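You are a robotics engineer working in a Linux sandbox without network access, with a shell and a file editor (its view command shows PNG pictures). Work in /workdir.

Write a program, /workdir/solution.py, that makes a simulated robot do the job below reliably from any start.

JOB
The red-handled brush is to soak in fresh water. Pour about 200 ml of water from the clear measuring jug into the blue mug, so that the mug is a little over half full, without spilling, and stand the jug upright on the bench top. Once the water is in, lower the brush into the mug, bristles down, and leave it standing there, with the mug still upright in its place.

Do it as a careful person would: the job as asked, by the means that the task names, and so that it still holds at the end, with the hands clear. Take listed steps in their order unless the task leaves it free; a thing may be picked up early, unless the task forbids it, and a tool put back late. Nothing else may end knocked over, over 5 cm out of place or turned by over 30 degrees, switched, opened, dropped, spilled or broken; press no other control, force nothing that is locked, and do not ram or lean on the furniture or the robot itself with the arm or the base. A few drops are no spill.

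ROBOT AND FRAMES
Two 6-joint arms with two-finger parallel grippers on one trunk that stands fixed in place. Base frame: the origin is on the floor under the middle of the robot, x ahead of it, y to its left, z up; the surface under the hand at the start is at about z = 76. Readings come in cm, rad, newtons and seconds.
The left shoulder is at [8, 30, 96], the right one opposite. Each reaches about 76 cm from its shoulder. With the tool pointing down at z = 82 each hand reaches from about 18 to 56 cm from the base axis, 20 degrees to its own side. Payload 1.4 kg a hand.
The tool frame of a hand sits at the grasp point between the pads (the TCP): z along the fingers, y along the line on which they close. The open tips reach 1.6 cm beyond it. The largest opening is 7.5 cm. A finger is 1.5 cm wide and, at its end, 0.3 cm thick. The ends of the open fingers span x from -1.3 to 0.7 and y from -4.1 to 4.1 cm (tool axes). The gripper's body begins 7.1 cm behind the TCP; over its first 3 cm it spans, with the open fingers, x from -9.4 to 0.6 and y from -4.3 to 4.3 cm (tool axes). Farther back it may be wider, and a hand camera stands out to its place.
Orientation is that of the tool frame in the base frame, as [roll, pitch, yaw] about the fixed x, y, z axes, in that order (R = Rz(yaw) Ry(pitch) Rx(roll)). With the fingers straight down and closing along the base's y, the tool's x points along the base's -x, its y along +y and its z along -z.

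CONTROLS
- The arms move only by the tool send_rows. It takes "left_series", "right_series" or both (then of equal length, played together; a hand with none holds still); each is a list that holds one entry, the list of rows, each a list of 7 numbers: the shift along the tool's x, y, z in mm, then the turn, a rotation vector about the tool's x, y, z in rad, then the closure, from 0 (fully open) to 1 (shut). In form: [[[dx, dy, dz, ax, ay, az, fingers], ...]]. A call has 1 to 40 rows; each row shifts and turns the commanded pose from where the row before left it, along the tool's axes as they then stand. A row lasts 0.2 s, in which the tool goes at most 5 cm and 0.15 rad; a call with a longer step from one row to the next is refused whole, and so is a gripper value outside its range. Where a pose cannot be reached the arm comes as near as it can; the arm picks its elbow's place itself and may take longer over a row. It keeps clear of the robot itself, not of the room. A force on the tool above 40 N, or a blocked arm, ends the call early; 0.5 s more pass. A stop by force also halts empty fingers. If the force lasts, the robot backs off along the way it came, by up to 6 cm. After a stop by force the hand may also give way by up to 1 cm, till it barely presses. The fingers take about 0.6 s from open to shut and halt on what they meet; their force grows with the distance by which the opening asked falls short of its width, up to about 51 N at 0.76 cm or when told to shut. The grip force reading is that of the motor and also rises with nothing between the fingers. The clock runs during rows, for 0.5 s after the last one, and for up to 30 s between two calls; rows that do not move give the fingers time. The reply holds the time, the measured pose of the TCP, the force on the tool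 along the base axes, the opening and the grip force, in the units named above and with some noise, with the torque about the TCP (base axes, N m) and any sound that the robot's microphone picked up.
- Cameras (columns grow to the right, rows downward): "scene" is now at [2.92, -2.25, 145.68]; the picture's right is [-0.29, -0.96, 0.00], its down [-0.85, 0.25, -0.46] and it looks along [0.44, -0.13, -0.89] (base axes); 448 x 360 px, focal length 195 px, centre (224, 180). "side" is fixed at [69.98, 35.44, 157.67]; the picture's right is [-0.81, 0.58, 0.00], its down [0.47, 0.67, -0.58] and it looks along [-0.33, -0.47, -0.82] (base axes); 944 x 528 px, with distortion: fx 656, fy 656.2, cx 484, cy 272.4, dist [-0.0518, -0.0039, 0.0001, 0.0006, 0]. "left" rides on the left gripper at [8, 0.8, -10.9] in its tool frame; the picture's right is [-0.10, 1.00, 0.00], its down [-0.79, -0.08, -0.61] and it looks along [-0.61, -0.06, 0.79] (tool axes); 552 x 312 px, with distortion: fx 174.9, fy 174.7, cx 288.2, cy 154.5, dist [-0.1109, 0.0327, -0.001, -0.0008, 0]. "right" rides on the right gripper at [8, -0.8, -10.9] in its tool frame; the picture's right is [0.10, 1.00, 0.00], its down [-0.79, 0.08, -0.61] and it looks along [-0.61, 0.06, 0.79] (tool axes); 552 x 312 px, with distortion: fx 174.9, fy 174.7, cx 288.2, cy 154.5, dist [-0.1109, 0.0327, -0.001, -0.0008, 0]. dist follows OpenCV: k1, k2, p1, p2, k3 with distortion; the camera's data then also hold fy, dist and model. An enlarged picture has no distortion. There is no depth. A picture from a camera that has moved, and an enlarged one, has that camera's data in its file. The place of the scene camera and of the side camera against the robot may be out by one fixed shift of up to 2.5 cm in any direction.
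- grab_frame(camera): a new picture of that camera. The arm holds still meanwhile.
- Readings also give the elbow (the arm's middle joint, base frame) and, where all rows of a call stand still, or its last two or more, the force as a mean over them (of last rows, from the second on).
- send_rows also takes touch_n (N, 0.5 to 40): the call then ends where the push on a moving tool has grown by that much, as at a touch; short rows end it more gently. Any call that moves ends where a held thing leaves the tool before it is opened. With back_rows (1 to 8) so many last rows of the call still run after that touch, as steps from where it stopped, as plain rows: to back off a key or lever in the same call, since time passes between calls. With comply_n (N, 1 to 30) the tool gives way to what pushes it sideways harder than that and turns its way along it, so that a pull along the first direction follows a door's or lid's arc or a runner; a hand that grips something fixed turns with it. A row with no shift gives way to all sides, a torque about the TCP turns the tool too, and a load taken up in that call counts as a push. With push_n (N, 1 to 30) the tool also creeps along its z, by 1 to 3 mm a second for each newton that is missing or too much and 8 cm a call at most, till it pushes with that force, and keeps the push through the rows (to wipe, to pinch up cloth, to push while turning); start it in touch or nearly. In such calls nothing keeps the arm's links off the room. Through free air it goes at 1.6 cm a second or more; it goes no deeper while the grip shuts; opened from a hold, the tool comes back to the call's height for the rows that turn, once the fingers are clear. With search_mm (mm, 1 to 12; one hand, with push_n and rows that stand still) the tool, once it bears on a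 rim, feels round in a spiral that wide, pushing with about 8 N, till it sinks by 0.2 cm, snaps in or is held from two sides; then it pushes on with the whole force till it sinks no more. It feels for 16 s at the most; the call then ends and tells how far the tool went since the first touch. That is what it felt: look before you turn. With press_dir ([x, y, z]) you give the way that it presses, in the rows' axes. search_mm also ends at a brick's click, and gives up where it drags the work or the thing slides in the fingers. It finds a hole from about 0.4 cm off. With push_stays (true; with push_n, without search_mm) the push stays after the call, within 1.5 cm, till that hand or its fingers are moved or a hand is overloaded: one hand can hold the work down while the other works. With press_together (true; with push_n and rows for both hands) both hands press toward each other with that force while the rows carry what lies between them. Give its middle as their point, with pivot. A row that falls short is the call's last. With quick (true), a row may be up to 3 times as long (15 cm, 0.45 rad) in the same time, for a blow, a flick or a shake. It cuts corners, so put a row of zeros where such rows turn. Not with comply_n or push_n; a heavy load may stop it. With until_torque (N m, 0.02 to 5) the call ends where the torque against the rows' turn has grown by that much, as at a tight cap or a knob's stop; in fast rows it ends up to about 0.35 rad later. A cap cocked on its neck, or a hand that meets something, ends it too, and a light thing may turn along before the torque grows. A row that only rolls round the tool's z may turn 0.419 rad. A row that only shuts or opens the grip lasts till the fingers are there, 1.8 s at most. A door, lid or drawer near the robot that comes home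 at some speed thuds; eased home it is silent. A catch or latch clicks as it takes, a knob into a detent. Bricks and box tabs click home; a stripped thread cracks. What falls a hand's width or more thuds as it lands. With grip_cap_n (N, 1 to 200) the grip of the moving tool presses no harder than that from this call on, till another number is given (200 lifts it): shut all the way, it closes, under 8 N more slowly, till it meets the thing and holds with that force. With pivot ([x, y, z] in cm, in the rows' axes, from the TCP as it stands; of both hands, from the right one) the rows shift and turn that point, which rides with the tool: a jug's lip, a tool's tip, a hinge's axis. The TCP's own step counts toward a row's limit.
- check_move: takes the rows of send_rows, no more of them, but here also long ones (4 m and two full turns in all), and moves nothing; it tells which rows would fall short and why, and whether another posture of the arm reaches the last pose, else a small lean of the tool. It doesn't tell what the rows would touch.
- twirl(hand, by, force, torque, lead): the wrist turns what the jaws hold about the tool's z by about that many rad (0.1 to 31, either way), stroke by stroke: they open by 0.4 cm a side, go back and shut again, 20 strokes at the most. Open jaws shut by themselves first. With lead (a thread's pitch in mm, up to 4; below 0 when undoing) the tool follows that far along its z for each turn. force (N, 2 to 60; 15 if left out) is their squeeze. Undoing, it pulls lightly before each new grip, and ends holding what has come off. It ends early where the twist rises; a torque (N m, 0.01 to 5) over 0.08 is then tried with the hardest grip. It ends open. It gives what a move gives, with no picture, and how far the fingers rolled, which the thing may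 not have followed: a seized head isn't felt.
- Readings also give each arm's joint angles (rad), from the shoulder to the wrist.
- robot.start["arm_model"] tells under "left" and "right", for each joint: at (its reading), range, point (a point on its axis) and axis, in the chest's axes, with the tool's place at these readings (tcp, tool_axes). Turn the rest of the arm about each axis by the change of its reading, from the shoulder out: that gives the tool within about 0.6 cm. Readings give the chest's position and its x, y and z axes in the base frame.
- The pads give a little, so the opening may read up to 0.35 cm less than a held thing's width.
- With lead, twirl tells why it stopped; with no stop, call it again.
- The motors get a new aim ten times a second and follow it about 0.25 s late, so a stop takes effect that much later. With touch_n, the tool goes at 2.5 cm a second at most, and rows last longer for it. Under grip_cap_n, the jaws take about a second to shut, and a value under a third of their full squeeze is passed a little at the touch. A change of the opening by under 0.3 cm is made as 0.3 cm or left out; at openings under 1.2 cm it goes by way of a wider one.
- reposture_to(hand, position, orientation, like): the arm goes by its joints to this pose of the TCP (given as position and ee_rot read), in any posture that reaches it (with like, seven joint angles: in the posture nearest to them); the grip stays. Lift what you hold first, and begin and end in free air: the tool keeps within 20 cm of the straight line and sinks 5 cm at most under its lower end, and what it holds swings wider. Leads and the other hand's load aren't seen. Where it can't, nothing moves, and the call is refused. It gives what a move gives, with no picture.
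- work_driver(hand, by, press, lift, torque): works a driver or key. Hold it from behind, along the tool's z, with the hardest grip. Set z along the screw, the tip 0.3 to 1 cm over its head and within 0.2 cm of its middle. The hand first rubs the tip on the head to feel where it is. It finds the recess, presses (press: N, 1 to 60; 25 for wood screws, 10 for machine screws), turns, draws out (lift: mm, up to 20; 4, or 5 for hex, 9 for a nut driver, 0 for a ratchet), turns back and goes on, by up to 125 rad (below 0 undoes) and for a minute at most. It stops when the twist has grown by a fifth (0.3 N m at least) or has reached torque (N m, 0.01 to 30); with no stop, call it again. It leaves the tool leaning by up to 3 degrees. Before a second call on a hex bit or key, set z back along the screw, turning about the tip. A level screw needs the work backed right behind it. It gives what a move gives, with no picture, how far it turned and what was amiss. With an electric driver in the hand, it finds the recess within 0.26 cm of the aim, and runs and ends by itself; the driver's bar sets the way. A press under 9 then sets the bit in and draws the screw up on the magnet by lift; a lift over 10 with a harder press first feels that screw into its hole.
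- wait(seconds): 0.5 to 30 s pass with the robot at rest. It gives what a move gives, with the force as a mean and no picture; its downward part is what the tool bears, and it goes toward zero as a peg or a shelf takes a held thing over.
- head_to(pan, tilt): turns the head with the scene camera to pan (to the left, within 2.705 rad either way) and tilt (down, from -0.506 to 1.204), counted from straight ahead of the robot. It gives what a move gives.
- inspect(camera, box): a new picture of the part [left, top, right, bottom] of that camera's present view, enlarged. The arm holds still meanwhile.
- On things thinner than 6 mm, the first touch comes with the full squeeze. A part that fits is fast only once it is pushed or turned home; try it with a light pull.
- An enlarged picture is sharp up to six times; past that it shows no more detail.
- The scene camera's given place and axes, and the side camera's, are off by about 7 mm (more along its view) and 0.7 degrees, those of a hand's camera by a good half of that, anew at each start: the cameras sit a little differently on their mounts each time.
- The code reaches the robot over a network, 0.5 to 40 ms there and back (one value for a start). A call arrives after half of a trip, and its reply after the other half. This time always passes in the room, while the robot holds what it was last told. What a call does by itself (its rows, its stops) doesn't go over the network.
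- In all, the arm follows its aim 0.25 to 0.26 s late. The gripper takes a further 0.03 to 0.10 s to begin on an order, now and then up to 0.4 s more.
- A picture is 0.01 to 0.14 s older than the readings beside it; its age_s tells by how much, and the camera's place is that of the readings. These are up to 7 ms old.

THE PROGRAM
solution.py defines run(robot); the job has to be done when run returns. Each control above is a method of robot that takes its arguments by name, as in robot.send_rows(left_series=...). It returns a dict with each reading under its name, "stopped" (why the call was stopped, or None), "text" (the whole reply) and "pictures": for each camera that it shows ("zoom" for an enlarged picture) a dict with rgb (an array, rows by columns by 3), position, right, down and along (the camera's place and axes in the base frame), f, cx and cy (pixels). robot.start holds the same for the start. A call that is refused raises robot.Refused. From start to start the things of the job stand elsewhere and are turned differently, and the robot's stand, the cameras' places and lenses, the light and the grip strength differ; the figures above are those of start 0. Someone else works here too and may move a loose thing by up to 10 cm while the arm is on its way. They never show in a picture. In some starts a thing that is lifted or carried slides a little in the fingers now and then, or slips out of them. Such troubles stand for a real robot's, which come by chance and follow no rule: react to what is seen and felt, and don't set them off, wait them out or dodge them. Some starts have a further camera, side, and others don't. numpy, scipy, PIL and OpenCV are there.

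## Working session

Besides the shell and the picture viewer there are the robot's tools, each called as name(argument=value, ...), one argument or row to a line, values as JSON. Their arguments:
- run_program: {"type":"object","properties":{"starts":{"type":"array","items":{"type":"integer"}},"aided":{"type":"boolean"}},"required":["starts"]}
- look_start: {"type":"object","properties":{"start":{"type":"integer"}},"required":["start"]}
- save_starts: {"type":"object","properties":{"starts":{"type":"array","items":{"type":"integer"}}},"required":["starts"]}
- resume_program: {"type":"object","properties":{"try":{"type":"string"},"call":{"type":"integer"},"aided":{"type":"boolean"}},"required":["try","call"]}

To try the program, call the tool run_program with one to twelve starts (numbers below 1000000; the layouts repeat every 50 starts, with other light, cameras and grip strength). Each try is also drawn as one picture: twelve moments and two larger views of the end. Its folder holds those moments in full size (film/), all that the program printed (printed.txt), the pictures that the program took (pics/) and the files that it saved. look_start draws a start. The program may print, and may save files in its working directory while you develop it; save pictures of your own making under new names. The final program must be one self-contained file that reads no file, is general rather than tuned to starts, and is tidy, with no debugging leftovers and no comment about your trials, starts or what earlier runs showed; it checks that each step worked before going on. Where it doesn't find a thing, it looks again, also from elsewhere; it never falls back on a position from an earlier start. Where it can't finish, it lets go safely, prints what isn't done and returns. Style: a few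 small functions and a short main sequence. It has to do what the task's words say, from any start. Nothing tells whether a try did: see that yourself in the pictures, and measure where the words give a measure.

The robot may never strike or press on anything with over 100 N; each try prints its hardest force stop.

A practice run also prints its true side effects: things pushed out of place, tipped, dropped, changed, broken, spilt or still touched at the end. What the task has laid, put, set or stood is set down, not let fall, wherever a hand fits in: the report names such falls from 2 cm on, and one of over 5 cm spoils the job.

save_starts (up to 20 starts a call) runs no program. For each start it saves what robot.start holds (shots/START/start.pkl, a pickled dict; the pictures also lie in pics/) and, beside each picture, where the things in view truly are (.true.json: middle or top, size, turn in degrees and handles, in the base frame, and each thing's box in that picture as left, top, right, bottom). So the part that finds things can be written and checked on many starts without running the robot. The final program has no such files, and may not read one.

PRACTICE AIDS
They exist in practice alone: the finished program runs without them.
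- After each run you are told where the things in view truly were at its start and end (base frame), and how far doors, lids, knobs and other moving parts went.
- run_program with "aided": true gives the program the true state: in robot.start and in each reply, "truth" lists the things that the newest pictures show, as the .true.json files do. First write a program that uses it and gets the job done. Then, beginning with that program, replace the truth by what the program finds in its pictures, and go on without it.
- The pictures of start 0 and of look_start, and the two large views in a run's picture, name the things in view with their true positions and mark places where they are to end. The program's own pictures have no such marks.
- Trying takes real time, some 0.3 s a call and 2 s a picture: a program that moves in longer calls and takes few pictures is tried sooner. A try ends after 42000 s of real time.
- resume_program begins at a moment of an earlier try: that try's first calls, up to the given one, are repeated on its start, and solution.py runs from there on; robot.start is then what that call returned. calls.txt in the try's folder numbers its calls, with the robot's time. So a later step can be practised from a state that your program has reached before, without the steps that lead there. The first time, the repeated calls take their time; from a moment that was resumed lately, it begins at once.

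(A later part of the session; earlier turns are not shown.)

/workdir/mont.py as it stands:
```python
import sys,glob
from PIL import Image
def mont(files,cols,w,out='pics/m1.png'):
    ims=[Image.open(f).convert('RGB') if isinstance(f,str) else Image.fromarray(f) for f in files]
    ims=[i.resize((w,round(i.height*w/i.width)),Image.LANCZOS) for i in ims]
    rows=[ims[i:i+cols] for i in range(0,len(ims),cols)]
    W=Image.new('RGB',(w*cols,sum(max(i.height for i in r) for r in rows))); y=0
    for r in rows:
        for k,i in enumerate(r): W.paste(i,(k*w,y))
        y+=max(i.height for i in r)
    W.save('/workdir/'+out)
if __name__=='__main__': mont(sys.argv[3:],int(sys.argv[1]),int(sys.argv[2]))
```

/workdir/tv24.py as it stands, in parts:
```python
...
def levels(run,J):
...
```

run_program(
  starts=[301,304,305,306,308,310,317,324,329,338,343,348],
  aided=false,
)

```text
start 301: the program ran to its end; ended at 224 s after 193 calls; force stops 0; side effects: none; picture: runs/036_start301/film.png
truly, at the start (base frame, cm): measuring jug middle [58.1, -24.3, 83.2], turned 163.0 degrees; mug middle [50.9, 1.7, 80.7], turned 135.0 degrees; wooden bench top top [68.0, 30.0, 76.0], turned -90.0 degrees; dusting brush middle [48.0, 17.0, 76.8], turned -180.0 degrees; insulating tape middle [54.0, -40.0, 76.9], turned -90.0 degrees; right bench drawer middle [45.4, -6.0, 63.6], slid to 0.0 (shut 0.0, open 34.0); black speed dial middle [79.0, 31.5, 91.8], turned to 0.0 degrees (shut 0.0, open 135.0); white fan head middle [75.5, 49.0, 92.0], turned -152.0 degrees; white guard nut middle [75.5, 49.0, 84.6], turned -152.0 degrees; rear fan guard middle [75.5, 49.0, 80.9], turned -152.0 degrees; motor shaft middle [75.5, 49.0, 80.6], turned to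 0.0 degrees (shut 0.0, open 360.0); neck bracket middle [79.6, 41.3, 91.7], turned to -0.0 degrees (shut 0.0, open 35.0); swing knob middle [71.5, 56.5, 95.5], slid to 0.0 (shut 0.0, open 0.8); round fan neck middle [82.3, 36.1, 91.8], turned -152.0 degrees; left bench drawer middle [45.4, 66.0, 63.6], slid to 0.0 (shut 0.0, open 34.0); grey motor lead middle [81.0, 38.7, 100.9]
truly, at the end (base frame, cm): measuring jug middle [48.5, -25.5, 83.2], turned -74.0 degrees; mug middle [50.9, 1.7, 80.7], turned 135.0 degrees; wooden bench top top [68.0, 30.0, 76.0], turned -90.0 degrees; dusting brush middle [49.7, 1.2, 86.8], turned -17.0 degrees; insulating tape middle [54.0, -40.0, 76.9], turned -90.0 degrees
truly, parts that move: right bench drawer slides from 0 (shut) to 340 (open) mm: 0 at the start, 0 to 0 on the way, 0 at the end; black speed dial turns from 0 (shut) to 135 (open) degrees: 0 at the start, 0 to 0 on the way, 0 at the end; motor shaft turns from 0 (shut) to 360 (open) degrees: 0 at the start, 0 to 0 on the way, 0 at the end; neck bracket turns from 0 (shut) to 35 (open) degrees: -0 at the start, -0 to -0 on the way, -0 at the end; swing knob slides from 0 (shut) to 8 (open) mm: 0 at the start, 0 to 0 on the way, 0 at the end; left bench drawer slides from 0 (shut) to 340 (open) mm: 0 at the start, 0 to 0 on the way, 0 at the end
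The mug holds about 211 ml and the jug stands on the bench.
Step failed: the brush is no longer where it was.
The brush stands in the mug.

start 304: the program ran to its end; ended at 210 s after 179 calls; force stops 0; side effects: none; picture: runs/036_start304/film.png
truly, at the start (base frame, cm): measuring jug middle [55.3, -14.7, 83.2], turned 143.0 degrees; mug middle [49.7, 11.3, 80.7], turned 88.0 degrees; wooden bench top top [73.0, 35.0, 76.0], turned -90.0 degrees; dusting brush middle [41.0, 16.0, 76.8], turned -91.0 degrees; insulating tape middle [59.0, -35.0, 76.9], turned -90.0 degrees; right bench drawer middle [50.4, -1.0, 63.6], slid to 0.0 (shut 0.0, open 34.0); black speed dial middle [84.0, 36.5, 91.8], turned to 0.0 degrees (shut 0.0, open 135.0)
truly, at the end (base frame, cm): measuring jug middle [52.1, -8.2, 83.2], turned -38.0 degrees; mug middle [49.7, 11.3, 80.7], turned 88.0 degrees; wooden bench top top [73.0, 35.0, 76.0], turned -90.0 degrees; dusting brush middle [47.2, 10.5, 86.9], turned -23.0 degrees; insulating tape middle [59.0, -35.0, 76.9], turned -90.0 degrees
truly, parts that move: right bench drawer slides from 0 (shut) to 340 (open) mm: 0 at the start, 0 to 0 on the way, 0 at the end; black speed dial turns from 0 (shut) to 135 (open) degrees: 0 at the start, 0 to 0 on the way, 0 at the end
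The mug holds about 205 ml and the jug stands on the bench.
The brush stands in the mug.

start 305: the program ran to its end; ended at 240 s after 193 calls; force stops 0; side effects: none; picture: runs/036_start305/film.png
truly, at the start (base frame, cm): measuring jug middle [43.7, -19.6, 83.2], turned -115.0 degrees; mug middle [49.3, 2.8, 80.7], turned -152.0 degrees; wooden bench top top [73.0, 30.0, 76.0], turned -90.0 degrees; dusting brush middle [53.0, 17.0, 76.8], turned -180.0 degrees; insulating tape middle [59.0, -40.0, 76.9], turned -90.0 degrees; right bench drawer middle [50.4, -6.0, 63.6], slid to 0.0 (shut 0.0, open 34.0); black speed dial middle [84.0, 31.5, 91.8], turned to 0.0 degrees (shut 0.0, open 135.0); left bench drawer middle [50.4, 66.0, 63.6], slid to 0.0 (shut 0.0, open 34.0)
truly, at the end (base frame, cm): measuring jug middle [44.2, -20.1, 83.2], turned -110.0 degrees; mug middle [49.3, 2.8, 80.7], turned -152.0 degrees; wooden bench top top [73.0, 30.0, 76.0], turned -90.0 degrees; dusting brush middle [51.5, 3.8, 87.7], turned -62.0 degrees; insulating tape middle [59.0, -40.0, 76.9], turned -90.0 degrees
truly, parts that move: right bench drawer slides from 0 (shut) to 340 (open) mm: 0 at the start, 0 to 0 on the way, 0 at the end; black speed dial turns from 0 (shut) to 135 (open) degrees: 0 at the start, 0 to 0 on the way, 0 at the end; left bench drawer slides from 0 (shut) to 340 (open) mm: 0 at the start, 0 to 0 on the way, 0 at the end; neck bracket turns from 0 (shut) to 35 (open) degrees: -0 at the start, -0 to -0 on the way, -0 at the end; motor shaft turns from 0 (shut) to 360 (open) degrees: 0 at the start, 0 to 0 on the way, 0 at the end; swing knob slides from 0 (shut) to 8 (open) mm: 0 at the start, 0 to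 0 on the way, 0 at the end
The mug holds about 222 ml and the jug stands on the bench.
Step failed: the brush does not sit in the fingers as it should.
The brush stands in the mug.

start 306: the program ran to its end; ended at 203 s after 180 calls; force stops 0; side effects: none; picture: runs/036_start306/film.png
truly, at the start (base frame, cm): measuring jug middle [40.3, -27.9, 83.2], turned 17.0 degrees; mug middle [61.5, -0.5, 80.7], turned -73.0 degrees; wooden bench top top [68.0, 25.0, 76.0], turned -90.0 degrees; dusting brush middle [39.3, 1.2, 76.8], turned -163.0 degrees; insulating tape middle [54.0, -45.0, 76.9], turned -90.0 degrees; right bench drawer middle [45.4, -11.0, 63.6], slid to 0.0 (shut 0.0, open 34.0); white fan head middle [75.5, 44.0, 92.0], turned -152.0 degrees; white guard nut middle [75.5, 44.0, 84.6], turned -152.0 degrees; swing knob middle [71.5, 51.5, 95.5], slid to 0.0 (shut 0.0, open 0.8); rear fan guard middle [75.5, 44.0, 80.9], turned -152.0 degrees; motor shaft middle [75.5, 44.0, 80.6], turned to 0.0 degrees (shut 0.0, open 360.0); black speed dial middle [79.0, 26.5, 91.8], turned to 0.0 degrees (shut 0.0, open 135.0); left bench drawer middle [45.4, 61.0, 63.6], slid to 0.0 (shut 0.0, open 34.0); neck bracket middle [79.6, 36.3, 91.7], turned to -0.0 degrees (shut 0.0, open 35.0); cross-head pivot bolt middle [80.9, 34.0, 91.8], turned 11.0 degrees; round fan neck middle [82.3, 31.1, 91.8], turned -152.0 degrees
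truly, at the end (base frame, cm): measuring jug middle [61.2, -20.0, 83.2], turned -60.0 degrees; mug middle [61.5, -0.5, 80.7], turned -72.0 degrees; wooden bench top top [68.0, 25.0, 76.0], turned -90.0 degrees; dusting brush middle [58.9, 2.9, 86.9], turned -39.0 degrees; insulating tape middle [54.0, -45.0, 76.9], turned -90.0 degrees; swing knob middle [71.5, 51.5, 95.5], slid to 0.0 (shut 0.0, open 0.8)
truly, parts that move: right bench drawer slides from 0 (shut) to 340 (open) mm: 0 at the start, 0 to 0 on the way, 0 at the end; swing knob slides from 0 (shut) to 8 (open) mm: 0 at the start, 0 to 0 on the way, 0 at the end; motor shaft turns from 0 (shut) to 360 (open) degrees: 0 at the start, 0 to 0 on the way, 0 at the end; black speed dial turns from 0 (shut) to 135 (open) degrees: 0 at the start, 0 to 0 on the way, 0 at the end; left bench drawer slides from 0 (shut) to 340 (open) mm: 0 at the start, 0 to 0 on the way, 0 at the end; neck bracket turns from 0 (shut) to 35 (open) degrees: -0 at the start, -0 to -0 on the way, -0 at the end
The mug holds about 214 ml and the jug stands on the bench.
The brush stands in the mug.

start 308: the program ran to its end; ended at 235 s after 209 calls; force stops 0; side effects: none; picture: runs/036_start308/film.png
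truly, at the start (base frame, cm): measuring jug middle [61.3, -19.5, 83.2], turned 166.0 degrees; mug middle [55.8, 9.2, 80.7], turned 102.0 degrees; wooden bench top top [73.0, 35.0, 76.0], turned -90.0 degrees; dusting brush middle [53.0, 22.0, 76.8], turned -180.0 degrees; insulating tape middle [59.0, -35.0, 76.9], turned -90.0 degrees; right bench drawer middle [50.4, -1.0, 63.6], slid to 0.0 (shut 0.0, open 34.0)
truly, at the end (base frame, cm): measuring jug middle [55.8, -14.1, 83.2], turned -91.0 degrees; mug middle [55.8, 9.5, 80.7], turned 108.0 degrees; wooden bench top top [73.0, 35.0, 76.0], turned -90.0 degrees; dusting brush middle [54.3, 9.4, 86.9], turned -37.0 degrees; insulating tape middle [59.0, -35.0, 76.9], turned -90.0 degrees
truly, parts that move: right bench drawer slides from 0 (shut) to 340 (open) mm: 0 at the start, 0 to 0 on the way, 0 at the end; black speed dial turns from 0 (shut) to 135 (open) degrees: 0 at the start, 0 to 0 on the way, 0 at the end; neck bracket turns from 0 (shut) to 35 (open) degrees: -0 at the start, -0 to -0 on the way, -0 at the end; motor shaft turns from 0 (shut) to 360 (open) degrees: 0 at the start, 0 to 0 on the way, 0 at the end; left bench drawer slides from 0 (shut) to 340 (open) mm: 0 at the start, 0 to 0 on the way, 0 at the end; swing knob slides from 0 (shut) to 8 (open) mm: 0 at the start, 0 to 0 on the way, 0 at the end
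The mug holds about 197 ml and the jug stands on the bench.
Step failed: the brush is no longer where it was.
The brush stands in the mug.

start 310: the program ran to its end; ended at 249 s after 210 calls; force stops 0; side effects: none; picture: runs/036_start310/film.png
truly, at the start (base frame, cm): measuring jug middle [59.8, -25.5, 83.2], turned -37.0 degrees; mug middle [64.3, -5.2, 80.7], turned -141.0 degrees; wooden bench top top [73.0, 25.0, 76.0], turned -90.0 degrees; dusting brush middle [48.4, 7.3, 76.8], turned -9.0 degrees; insulating tape middle [59.0, -45.0, 76.9], turned -90.0 degrees; right bench drawer middle [50.4, -11.0, 63.6], slid to 0.0 (shut 0.0, open 34.0); left bench drawer middle [50.4, 61.0, 63.6], slid to 0.0 (shut 0.0, open 34.0); swing knob middle [76.5, 51.5, 95.5], slid to 0.0 (shut 0.0, open 0.8); white fan head middle [80.5, 44.0, 92.0], turned -152.0 degrees; white guard nut middle [80.5, 44.0, 84.6], turned -152.0 degrees; rear fan guard middle [80.5, 44.0, 80.9], turned -152.0 degrees; motor shaft middle [80.5, 44.0, 80.6], turned to 0.0 degrees (shut 0.0, open 360.0); black speed dial middle [84.0, 26.5, 91.8], turned to 0.0 degrees (shut 0.0, open 135.0)
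truly, at the end (base frame, cm): measuring jug middle [60.8, -22.3, 83.2], turned -61.0 degrees; mug middle [64.3, -5.2, 80.7], turned -140.0 degrees; wooden bench top top [73.0, 25.0, 76.0], turned -90.0 degrees; dusting brush middle [63.7, -2.3, 86.8], turned -42.0 degrees; insulating tape middle [59.0, -45.0, 76.9], turned -90.0 degrees
truly, parts that move: right bench drawer slides from 0 (shut) to 340 (open) mm: 0 at the start, 0 to 0 on the way, 0 at the end; left bench drawer slides from 0 (shut) to 340 (open) mm: 0 at the start, 0 to 0 on the way, 0 at the end; swing knob slides from 0 (shut) to 8 (open) mm: 0 at the start, 0 to 0 on the way, 0 at the end; motor shaft turns from 0 (shut) to 360 (open) degrees: 0 at the start, 0 to 0 on the way, 0 at the end; black speed dial turns from 0 (shut) to 135 (open) degrees: 0 at the start, 0 to 0 on the way, 0 at the end; neck bracket turns from 0 (shut) to 35 (open) degrees: -0 at the start, -0 to -0 on the way, -0 at the end
The mug holds about 218 ml and the jug stands on the bench.
The brush stands in the mug.

start 317: the program ran to its end; ended at 241 s after 196 calls; force stops 0; side effects: none; picture: runs/036_start317/film.png
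truly, at the start (base frame, cm): measuring jug middle [68.9, -25.9, 83.2], turned -89.0 degrees; mug middle [64.4, -1.5, 80.7], turned 135.0 degrees; wooden bench top top [78.0, 30.0, 76.0], turned -90.0 degrees; dusting brush middle [64.9, 11.9, 76.8], turned -3.0 degrees; insulating tape middle [64.0, -40.0, 76.9], turned -90.0 degrees; right bench drawer middle [55.4, -6.0, 63.6], slid to 0.0 (shut 0.0, open 34.0)
truly, at the end (base frame, cm): measuring jug middle [69.5, -26.5, 83.2], turned -89.0 degrees; mug middle [64.5, -1.6, 80.7], turned 135.0 degrees; wooden bench top top [78.0, 30.0, 76.0], turned -90.0 degrees; dusting brush middle [63.8, -1.2, 86.8], turned -40.0 degrees; insulating tape middle [64.0, -40.0, 76.9], turned -90.0 degrees
truly, parts that move: right bench drawer slides from 0 (shut) to 340 (open) mm: 0 at the start, 0 to 0 on the way, 0 at the end; black speed dial turns from 0 (shut) to 135 (open) degrees: 0 at the start, 0 to 0 on the way, 0 at the end; neck bracket turns from 0 (shut) to 35 (open) degrees: -0 at the start, -0 to -0 on the way, -0 at the end; motor shaft turns from 0 (shut) to 360 (open) degrees: 0 at the start, 0 to 0 on the way, 0 at the end
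The mug holds about 205 ml and the jug stands on the bench.
Step failed: the left arm stopped short: stopped in row 9 (left hand): the held thing left the tool; the commanded pose is now the measured one.
The brush stands in the mug.

start 324: the program ran to its end; ended at 299 s after 229 calls; force stops 0; side effects: none; picture: runs/036_start324/film.png
truly, at the start (base frame, cm): measuring jug middle [43.6, -28.6, 83.2], turned 12.0 degrees; mug middle [43.6, -7.6, 80.7], turned -175.0 degrees; wooden bench top top [68.0, 25.0, 76.0], turned -90.0 degrees; dusting brush middle [45.3, 7.5, 76.8], turned 172.0 degrees; insulating tape middle [54.0, -45.0, 76.9], turned -90.0 degrees; white fan head middle [75.5, 44.0, 92.0], turned -152.0 degrees; white guard nut middle [75.5, 44.0, 84.6], turned -152.0 degrees; rear fan guard middle [75.5, 44.0, 80.9], turned -152.0 degrees; swing knob middle [71.5, 51.5, 95.5], slid to 0.0 (shut 0.0, open 0.8); motor shaft middle [75.5, 44.0, 80.6], turned to 0.0 degrees (shut 0.0, open 360.0); black speed dial middle [79.0, 26.5, 91.8], turned to 0.0 degrees (shut 0.0, open 135.0); left bench drawer middle [45.4, 61.0, 63.6], slid to 0.0 (shut 0.0, open 34.0); neck bracket middle [79.6, 36.3, 91.7], turned to -0.0 degrees (shut 0.0, open 35.0); round fan neck middle [82.3, 31.1, 91.8], turned -152.0 degrees; grey motor lead middle [81.0, 33.7, 100.9]
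truly, at the end (base frame, cm): measuring jug middle [52.2, -28.0, 83.2], turned -73.0 degrees; mug middle [43.6, -7.6, 80.7], turned -175.0 degrees; wooden bench top top [68.0, 25.0, 76.0], turned -90.0 degrees; dusting brush middle [43.6, -5.6, 86.8], turned -47.0 degrees; insulating tape middle [54.0, -45.0, 76.9], turned -90.0 degrees; swing knob middle [71.5, 51.5, 95.5], slid to 0.0 (shut 0.0, open 0.8)
truly, parts that move: swing knob slides from 0 (shut) to 8 (open) mm: 0 at the start, 0 to 0 on the way, 0 at the end; motor shaft turns from 0 (shut) to 360 (open) degrees: 0 at the start, 0 to 0 on the way, 0 at the end; black speed dial turns from 0 (shut) to 135 (open) degrees: 0 at the start, 0 to 0 on the way, 0 at the end; left bench drawer slides from 0 (shut) to 340 (open) mm: 0 at the start, 0 to 0 on the way, 0 at the end; neck bracket turns from 0 (shut) to 35 (open) degrees: -0 at the start, -0 to -0 on the way, -0 at the end; right bench drawer slides from 0 (shut) to 340 (open) mm: 0 at the start, 0 to 0 on the way, 0 at the end
The mug holds about 220 ml and the jug stands on the bench.
Step failed: the brush is no longer where it was.
The brush stands in the mug.

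start 329: the program ran to its end; ended at 255 s after 216 calls; force stops 0; side effects: none; picture: runs/036_start329/film.png
truly, at the start (base frame, cm): measuring jug middle [49.7, -14.2, 83.2], turned -69.0 degrees; mug middle [66.1, 0.6, 80.7], turned -120.0 degrees; wooden bench top top [78.0, 30.0, 76.0], turned -90.0 degrees; dusting brush middle [58.0, 17.0, 76.8], turned -180.0 degrees; insulating tape middle [64.0, -40.0, 76.9], turned -90.0 degrees; right bench drawer middle [55.4, -6.0, 63.6], slid to 0.0 (shut 0.0, open 34.0)
truly, at the end (base frame, cm): measuring jug middle [50.5, -14.5, 83.2], turned -70.0 degrees; mug middle [66.1, 0.6, 80.7], turned -120.0 degrees; wooden bench top top [78.0, 30.0, 76.0], turned -90.0 degrees; dusting brush middle [66.9, 1.8, 87.7], turned -34.0 degrees; insulating tape middle [64.0, -40.0, 76.9], turned -90.0 degrees
truly, parts that move: right bench drawer slides from 0 (shut) to 340 (open) mm: 0 at the start, 0 to 0 on the way, 0 at the end; black speed dial turns from 0 (shut) to 135 (open) degrees: 0 at the start, 0 to 0 on the way, 0 at the end; neck bracket turns from 0 (shut) to 35 (open) degrees: -0 at the start, -0 to -0 on the way, -0 at the end; motor shaft turns from 0 (shut) to 360 (open) degrees: 0 at the start, 0 to 0 on the way, 0 at the end; swing knob slides from 0 (shut) to 8 (open) mm: 0 at the start, 0 to 0 on the way, 0 at the end; left bench drawer slides from 0 (shut) to 340 (open) mm: 0 at the start, 0 to 0 on the way, 0 at the end
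The mug holds about 200 ml and the jug stands on the bench.
Step failed: the brush is no longer where it was.
The brush stands in the mug.

start 338: the program ran to its end; ended at 221 s after 199 calls; force stops 0; side effects: none; picture: runs/036_start338/film.png
truly, at the start (base frame, cm): measuring jug middle [67.2, -25.7, 83.2], turned -114.0 degrees; mug middle [70.5, 1.4, 80.7], turned -61.0 degrees; wooden bench top top [78.0, 25.0, 76.0], turned -90.0 degrees; dusting brush middle [50.1, 1.4, 76.8], turned -127.0 degrees; insulating tape middle [64.0, -45.0, 76.9], turned -90.0 degrees; right bench drawer middle [55.4, -11.0, 63.6], slid to 0.0 (shut 0.0, open 34.0); left bench drawer middle [55.4, 61.0, 63.6], slid to 0.0 (shut 0.0, open 34.0)
truly, at the end (base frame, cm): measuring jug middle [67.0, -26.4, 83.2], turned -103.0 degrees; mug middle [70.5, 1.4, 80.7], turned -61.0 degrees; wooden bench top top [78.0, 25.0, 76.0], turned -90.0 degrees; dusting brush middle [67.5, 4.6, 86.8], turned -37.0 degrees; insulating tape middle [64.0, -45.0, 76.9], turned -90.0 degrees
truly, parts that move: right bench drawer slides from 0 (shut) to 340 (open) mm: 0 at the start, 0 to 0 on the way, 0 at the end; left bench drawer slides from 0 (shut) to 340 (open) mm: 0 at the start, 0 to 0 on the way, 0 at the end; black speed dial turns from 0 (shut) to 135 (open) degrees: 0 at the start, 0 to 0 on the way, 0 at the end; neck bracket turns from 0 (shut) to 35 (open) degrees: -0 at the start, -0 to -0 on the way, -0 at the end
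The mug holds about 204 ml and the jug stands on the bench.
The brush stands in the mug.

start 343: the program ran to its end; ended at 286 s after 249 calls; force stops 0; side effects: none; picture: runs/036_start343/film.png
truly, at the start (base frame, cm): measuring jug middle [62.1, -27.1, 83.2], turned 52.0 degrees; mug middle [69.1, -4.9, 80.7], turned 138.0 degrees; wooden bench top top [78.0, 25.0, 76.0], turned -90.0 degrees; dusting brush middle [51.4, 1.4, 76.8], turned -132.0 degrees; insulating tape middle [64.0, -45.0, 76.9], turned -90.0 degrees; right bench drawer middle [55.4, -11.0, 63.6], slid to 0.0 (shut 0.0, open 34.0); left bench drawer middle [55.4, 61.0, 63.6], slid to 0.0 (shut 0.0, open 34.0)
truly, at the end (base frame, cm): measuring jug middle [49.3, -27.0, 83.2], turned -76.0 degrees; mug middle [69.1, -4.9, 80.7], turned 138.0 degrees; wooden bench top top [78.0, 25.0, 76.0], turned -90.0 degrees; dusting brush middle [71.1, -5.7, 87.7], turned -23.0 degrees; insulating tape middle [64.0, -45.0, 76.9], turned -90.0 degrees
truly, parts that move: right bench drawer slides from 0 (shut) to 340 (open) mm: 0 at the start, 0 to 0 on the way, 0 at the end; left bench drawer slides from 0 (shut) to 340 (open) mm: 0 at the start, 0 to 0 on the way, 0 at the end; black speed dial turns from 0 (shut) to 135 (open) degrees: 0 at the start, 0 to 0 on the way, 0 at the end
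The mug holds about 204 ml and the jug stands on the bench.
The brush stands in the mug.

start 348: the program ran to its end; ended at 224 s after 181 calls; force stops 0; side effects: none; picture: runs/036_start348/film.png
truly, at the start (base frame, cm): measuring jug middle [51.3, -18.3, 83.2], turned -141.0 degrees; mug middle [60.2, 2.4, 80.7], turned -74.0 degrees; wooden bench top top [78.0, 30.0, 76.0], turned -90.0 degrees; dusting brush middle [61.4, 13.5, 76.8], turned -177.0 degrees; insulating tape middle [64.0, -40.0, 76.9], turned -90.0 degrees; right bench drawer middle [55.4, -6.0, 63.6], slid to 0.0 (shut 0.0, open 34.0)
truly, at the end (base frame, cm): measuring jug middle [52.5, -19.1, 83.2], turned -135.0 degrees; mug middle [60.2, 2.4, 80.7], turned -74.0 degrees; wooden bench top top [78.0, 30.0, 76.0], turned -90.0 degrees; dusting brush middle [60.0, 3.5, 87.7], turned -30.0 degrees; insulating tape middle [64.0, -40.0, 76.9], turned -90.0 degrees
truly, parts that move: right bench drawer slides from 0 (shut) to 340 (open) mm: 0 at the start, 0 to 0 on the way, 0 at the end; black speed dial turns from 0 (shut) to 135 (open) degrees: 0 at the start, 0 to 0 on the way, 0 at the end; tilt ratchet turns from 0 (shut) to 20 (open) degrees: -0 at the start, -0 to -0 on the way, -0 at the end; neck bracket turns from 0 (shut) to 35 (open) degrees: -0 at the start, -0 to -0 on the way, -0 at the end; motor shaft turns from 0 (shut) to 360 (open) degrees: 0 at the start, 0 to 0 on the way, 0 at the end; left bench drawer slides from 0 (shut) to 340 (open) mm: 0 at the start, 0 to 0 on the way, 0 at the end
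The mug holds about 206 ml and the jug stands on the bench.
The brush stands in the mug.
```

```bash
cd /workdir; cmp solution.py runs/036_start348/solution.py && echo same; python - <<'E'
import sys; sys.argv=['x']
from tv24 import *
from PIL import ImageDraw
J={301:((58.1,-24.3,163),(48.5,-25.5,-74)),304:((55.3,-14.7,143),(52.1,-8.2,-38)),305:((43.7,-19.6,-115),(44.2,-20.1,-110)),306:((40.3,-27.9,17),(61.2,-20,-60)),308:((61.3,-19.5,166),(55.8,-14.1,-91)),310:((59.8,-25.5,-37),(60.8,-22.3,-61)),317:((68.9,-25.9,-89),(69.5,-26.5,-89)),324:((43.6,-28.6,12),(52.2,-28,-73)),329:((49.7,-14.2,-69),(50.5,-14.5,-70)),338:((67.2,-25.7,-114),(67,-26.4,-103)),343:((62.1,-27.1,52),(49.3,-27,-76)),348:((51.3,-18.3,-141),(52.5,-19.1,-135))}
levels('036',J)
ims=[]
for s in J:
    f=sorted(glob.glob(f'runs/036_start{s}/pics/*.png'))[-1]; i=Image.open(f).convert('RGB'); ImageDraw.Draw(i).text((5,5),str(s),fill='white',font_size=24); ims.append(np.array(i))
mont(ims,4,370)
E
for s in 305 308; do ls runs/036_start$s/pics | grep zoom.png | tr -d '_zoom.png' | tr '\n' ' '; echo; done
```

```text
same
301 [6.65 4.3 ] jug lost 195 ml about 211 ml
304 [6.6  4.25] jug lost 195 ml about 205 ml
305 [6.9 4.4] jug lost 207 ml about 222 ml
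306 [6.95 4.45] jug lost 207 ml about 214 ml
308 [6.65 4.35] jug lost 191 ml about 197 ml
310 [6.8  4.35] jug lost 203 ml about 218 ml
317 [6.8  4.45] jug lost 195 ml about 205 ml
324 [6.95 4.35] jug lost 216 ml about 220 ml
329 [6.95 4.7 ] jug lost 187 ml about 200 ml
338 [6.85 4.6 ] jug lost 187 ml about 204 ml
343 [6.9 4.7] jug lost 183 ml about 204 ml
348 [6.8 4.4] jug lost 199 ml about 206 ml
011 017 024 025 026 027 028 029 030 035 039 048 049 074 076 077 087 089 091 093 096 098 100 102 117 118 119 120 121 122 123 124 125 126 127 132 135 147 148 149 150 151 152 157 160 177 178 179 180 181 182 187 190 198 201 203 207 209 220 221 222 
011 017 023 024 026 027 028 029 030 035 039 058 059 060 061 062 067 071 090 091 116 118 119 129 131 133 135 137 140 166 167 168 169 170 171 172 173 175 176 177 182 185 194 195 196 197 198 199 204 207 215 219 221 224 226 237 238 239 
```

View /workdir/pics/m1.png

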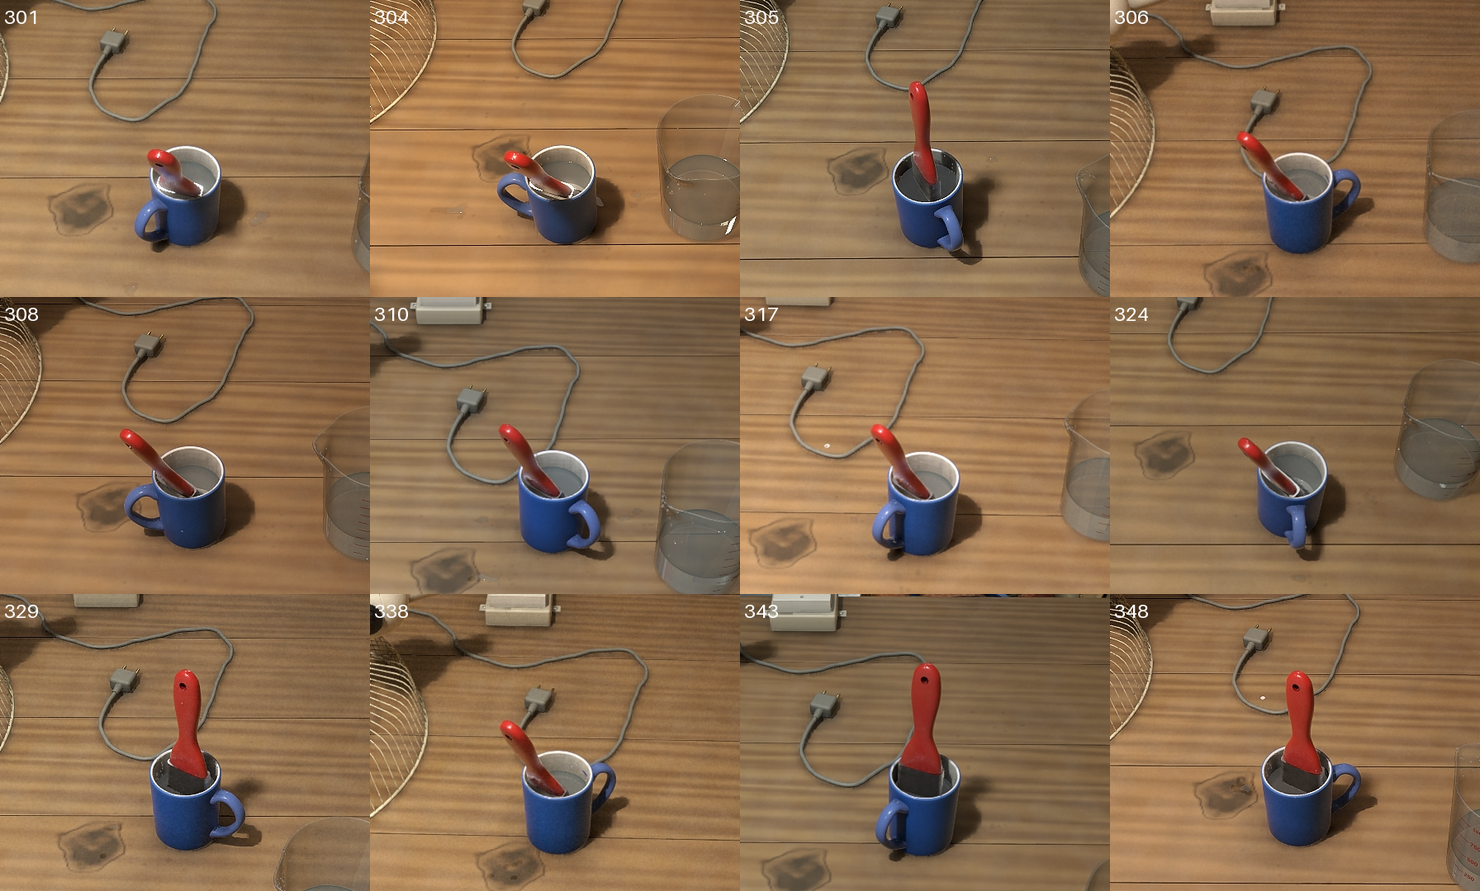

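```bash
cd /workdir; python - <<'E'
import glob
from mont import mont
from PIL import Image, ImageDraw
import numpy as np
ims=[]
for s,ns in ((305,(126,132,135,151)),(308,(24,60,167,173,195,215,224,238))):
  for n in ns:
    i=Image.open(glob.glob(f'runs/036_start{s}/pics/{n:03d}_zoom.png')[0]).convert('RGB'); ImageDraw.Draw(i).text((5,5),f'{s} {n}',fill='white',font_size=24); ims.append(np.array(i))
mont(ims,4,370)
E
tail -22 solution.py; grep -nE "#" solution.py | grep -v -- "-----"
```

```text
                            lambda brushes: dip_merits(options, brushes, obstacles).max(0), BRUSH_KILOS)
    return False


def get_ready(arms, eyes):
    """Returns whether the camera's place is known."""
    for _ in range(3):
        with recovery(arms):
            for arm in arms:
                arm.park()
            eyes.calibrate()
            return True
    return False


def run(robot):
    arms = [Arm(robot, "right"), Arm(robot, "left")]
    eyes = Eyes(robot, arms)
    if not (get_ready(arms, eyes) and fill_mug(arms, eyes)):
        print("Not done: pouring 200 ml into the mug and standing the jug on the bench; the brush is not in the mug.")
    elif not stand_brush(arms, eyes):
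        print("Not done: the water is in the mug, but the brush does not stand in it.")
108:DROOP = np.array([0.3, 0, -0.8])  # about how far a loaded hand hangs from where the motors read it
400:# rough, fine: lists of (colour, points, weight); top: height of the fine points; size: of a close look;
401:# posts: upright cylinders (x, y, top, radius) that enclose the thing
582:# hold: the tool in the thing's frame; back: the shift in that frame from which the hand comes in;
583:# widths: what the opening may read once the thing is held; cost: how much less the grip is liked
```

View /workdir/pics/m1.png

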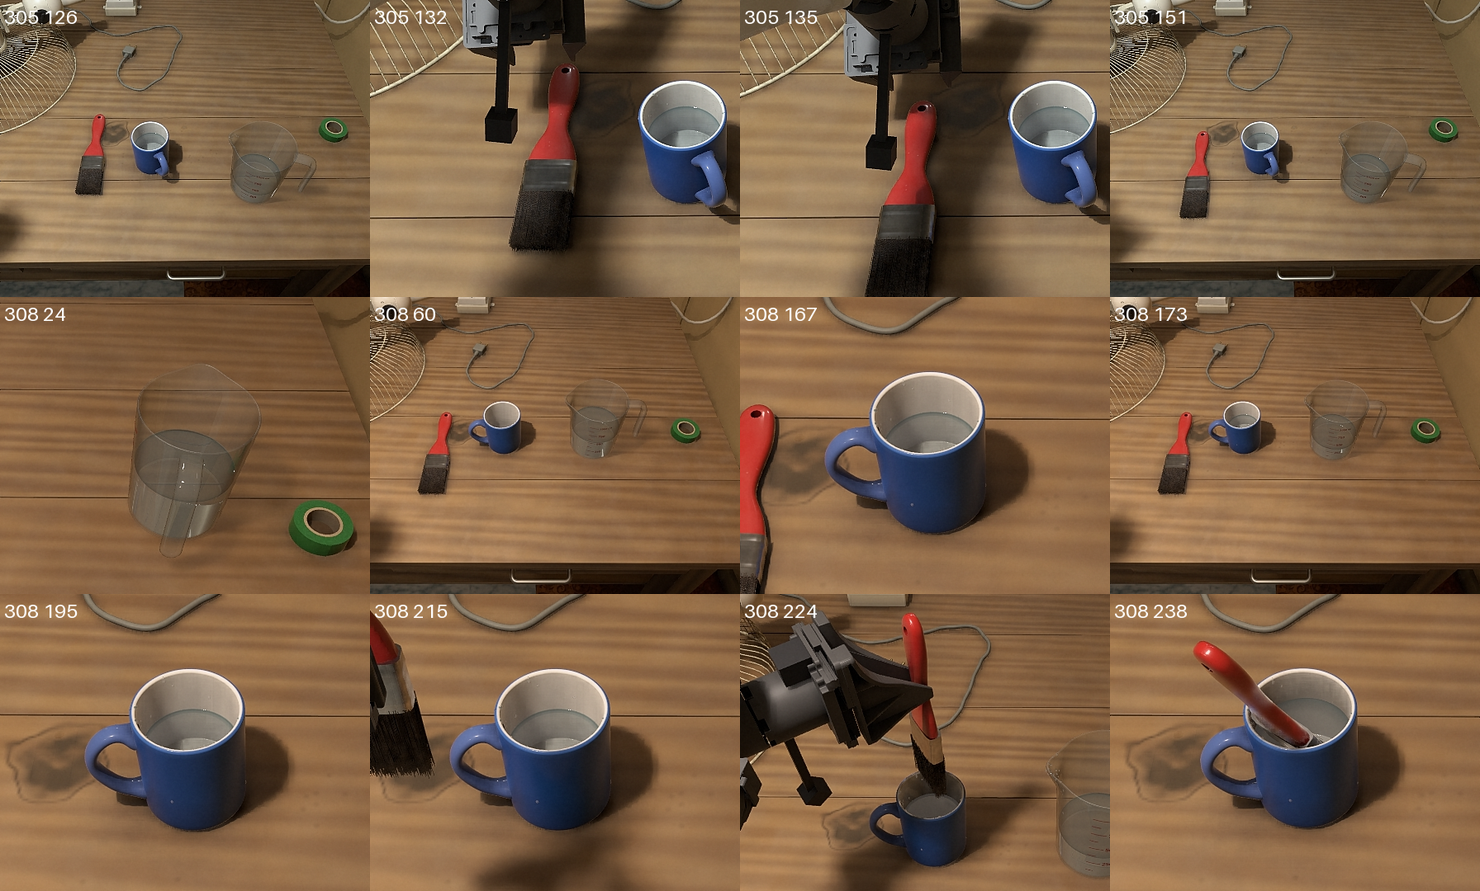

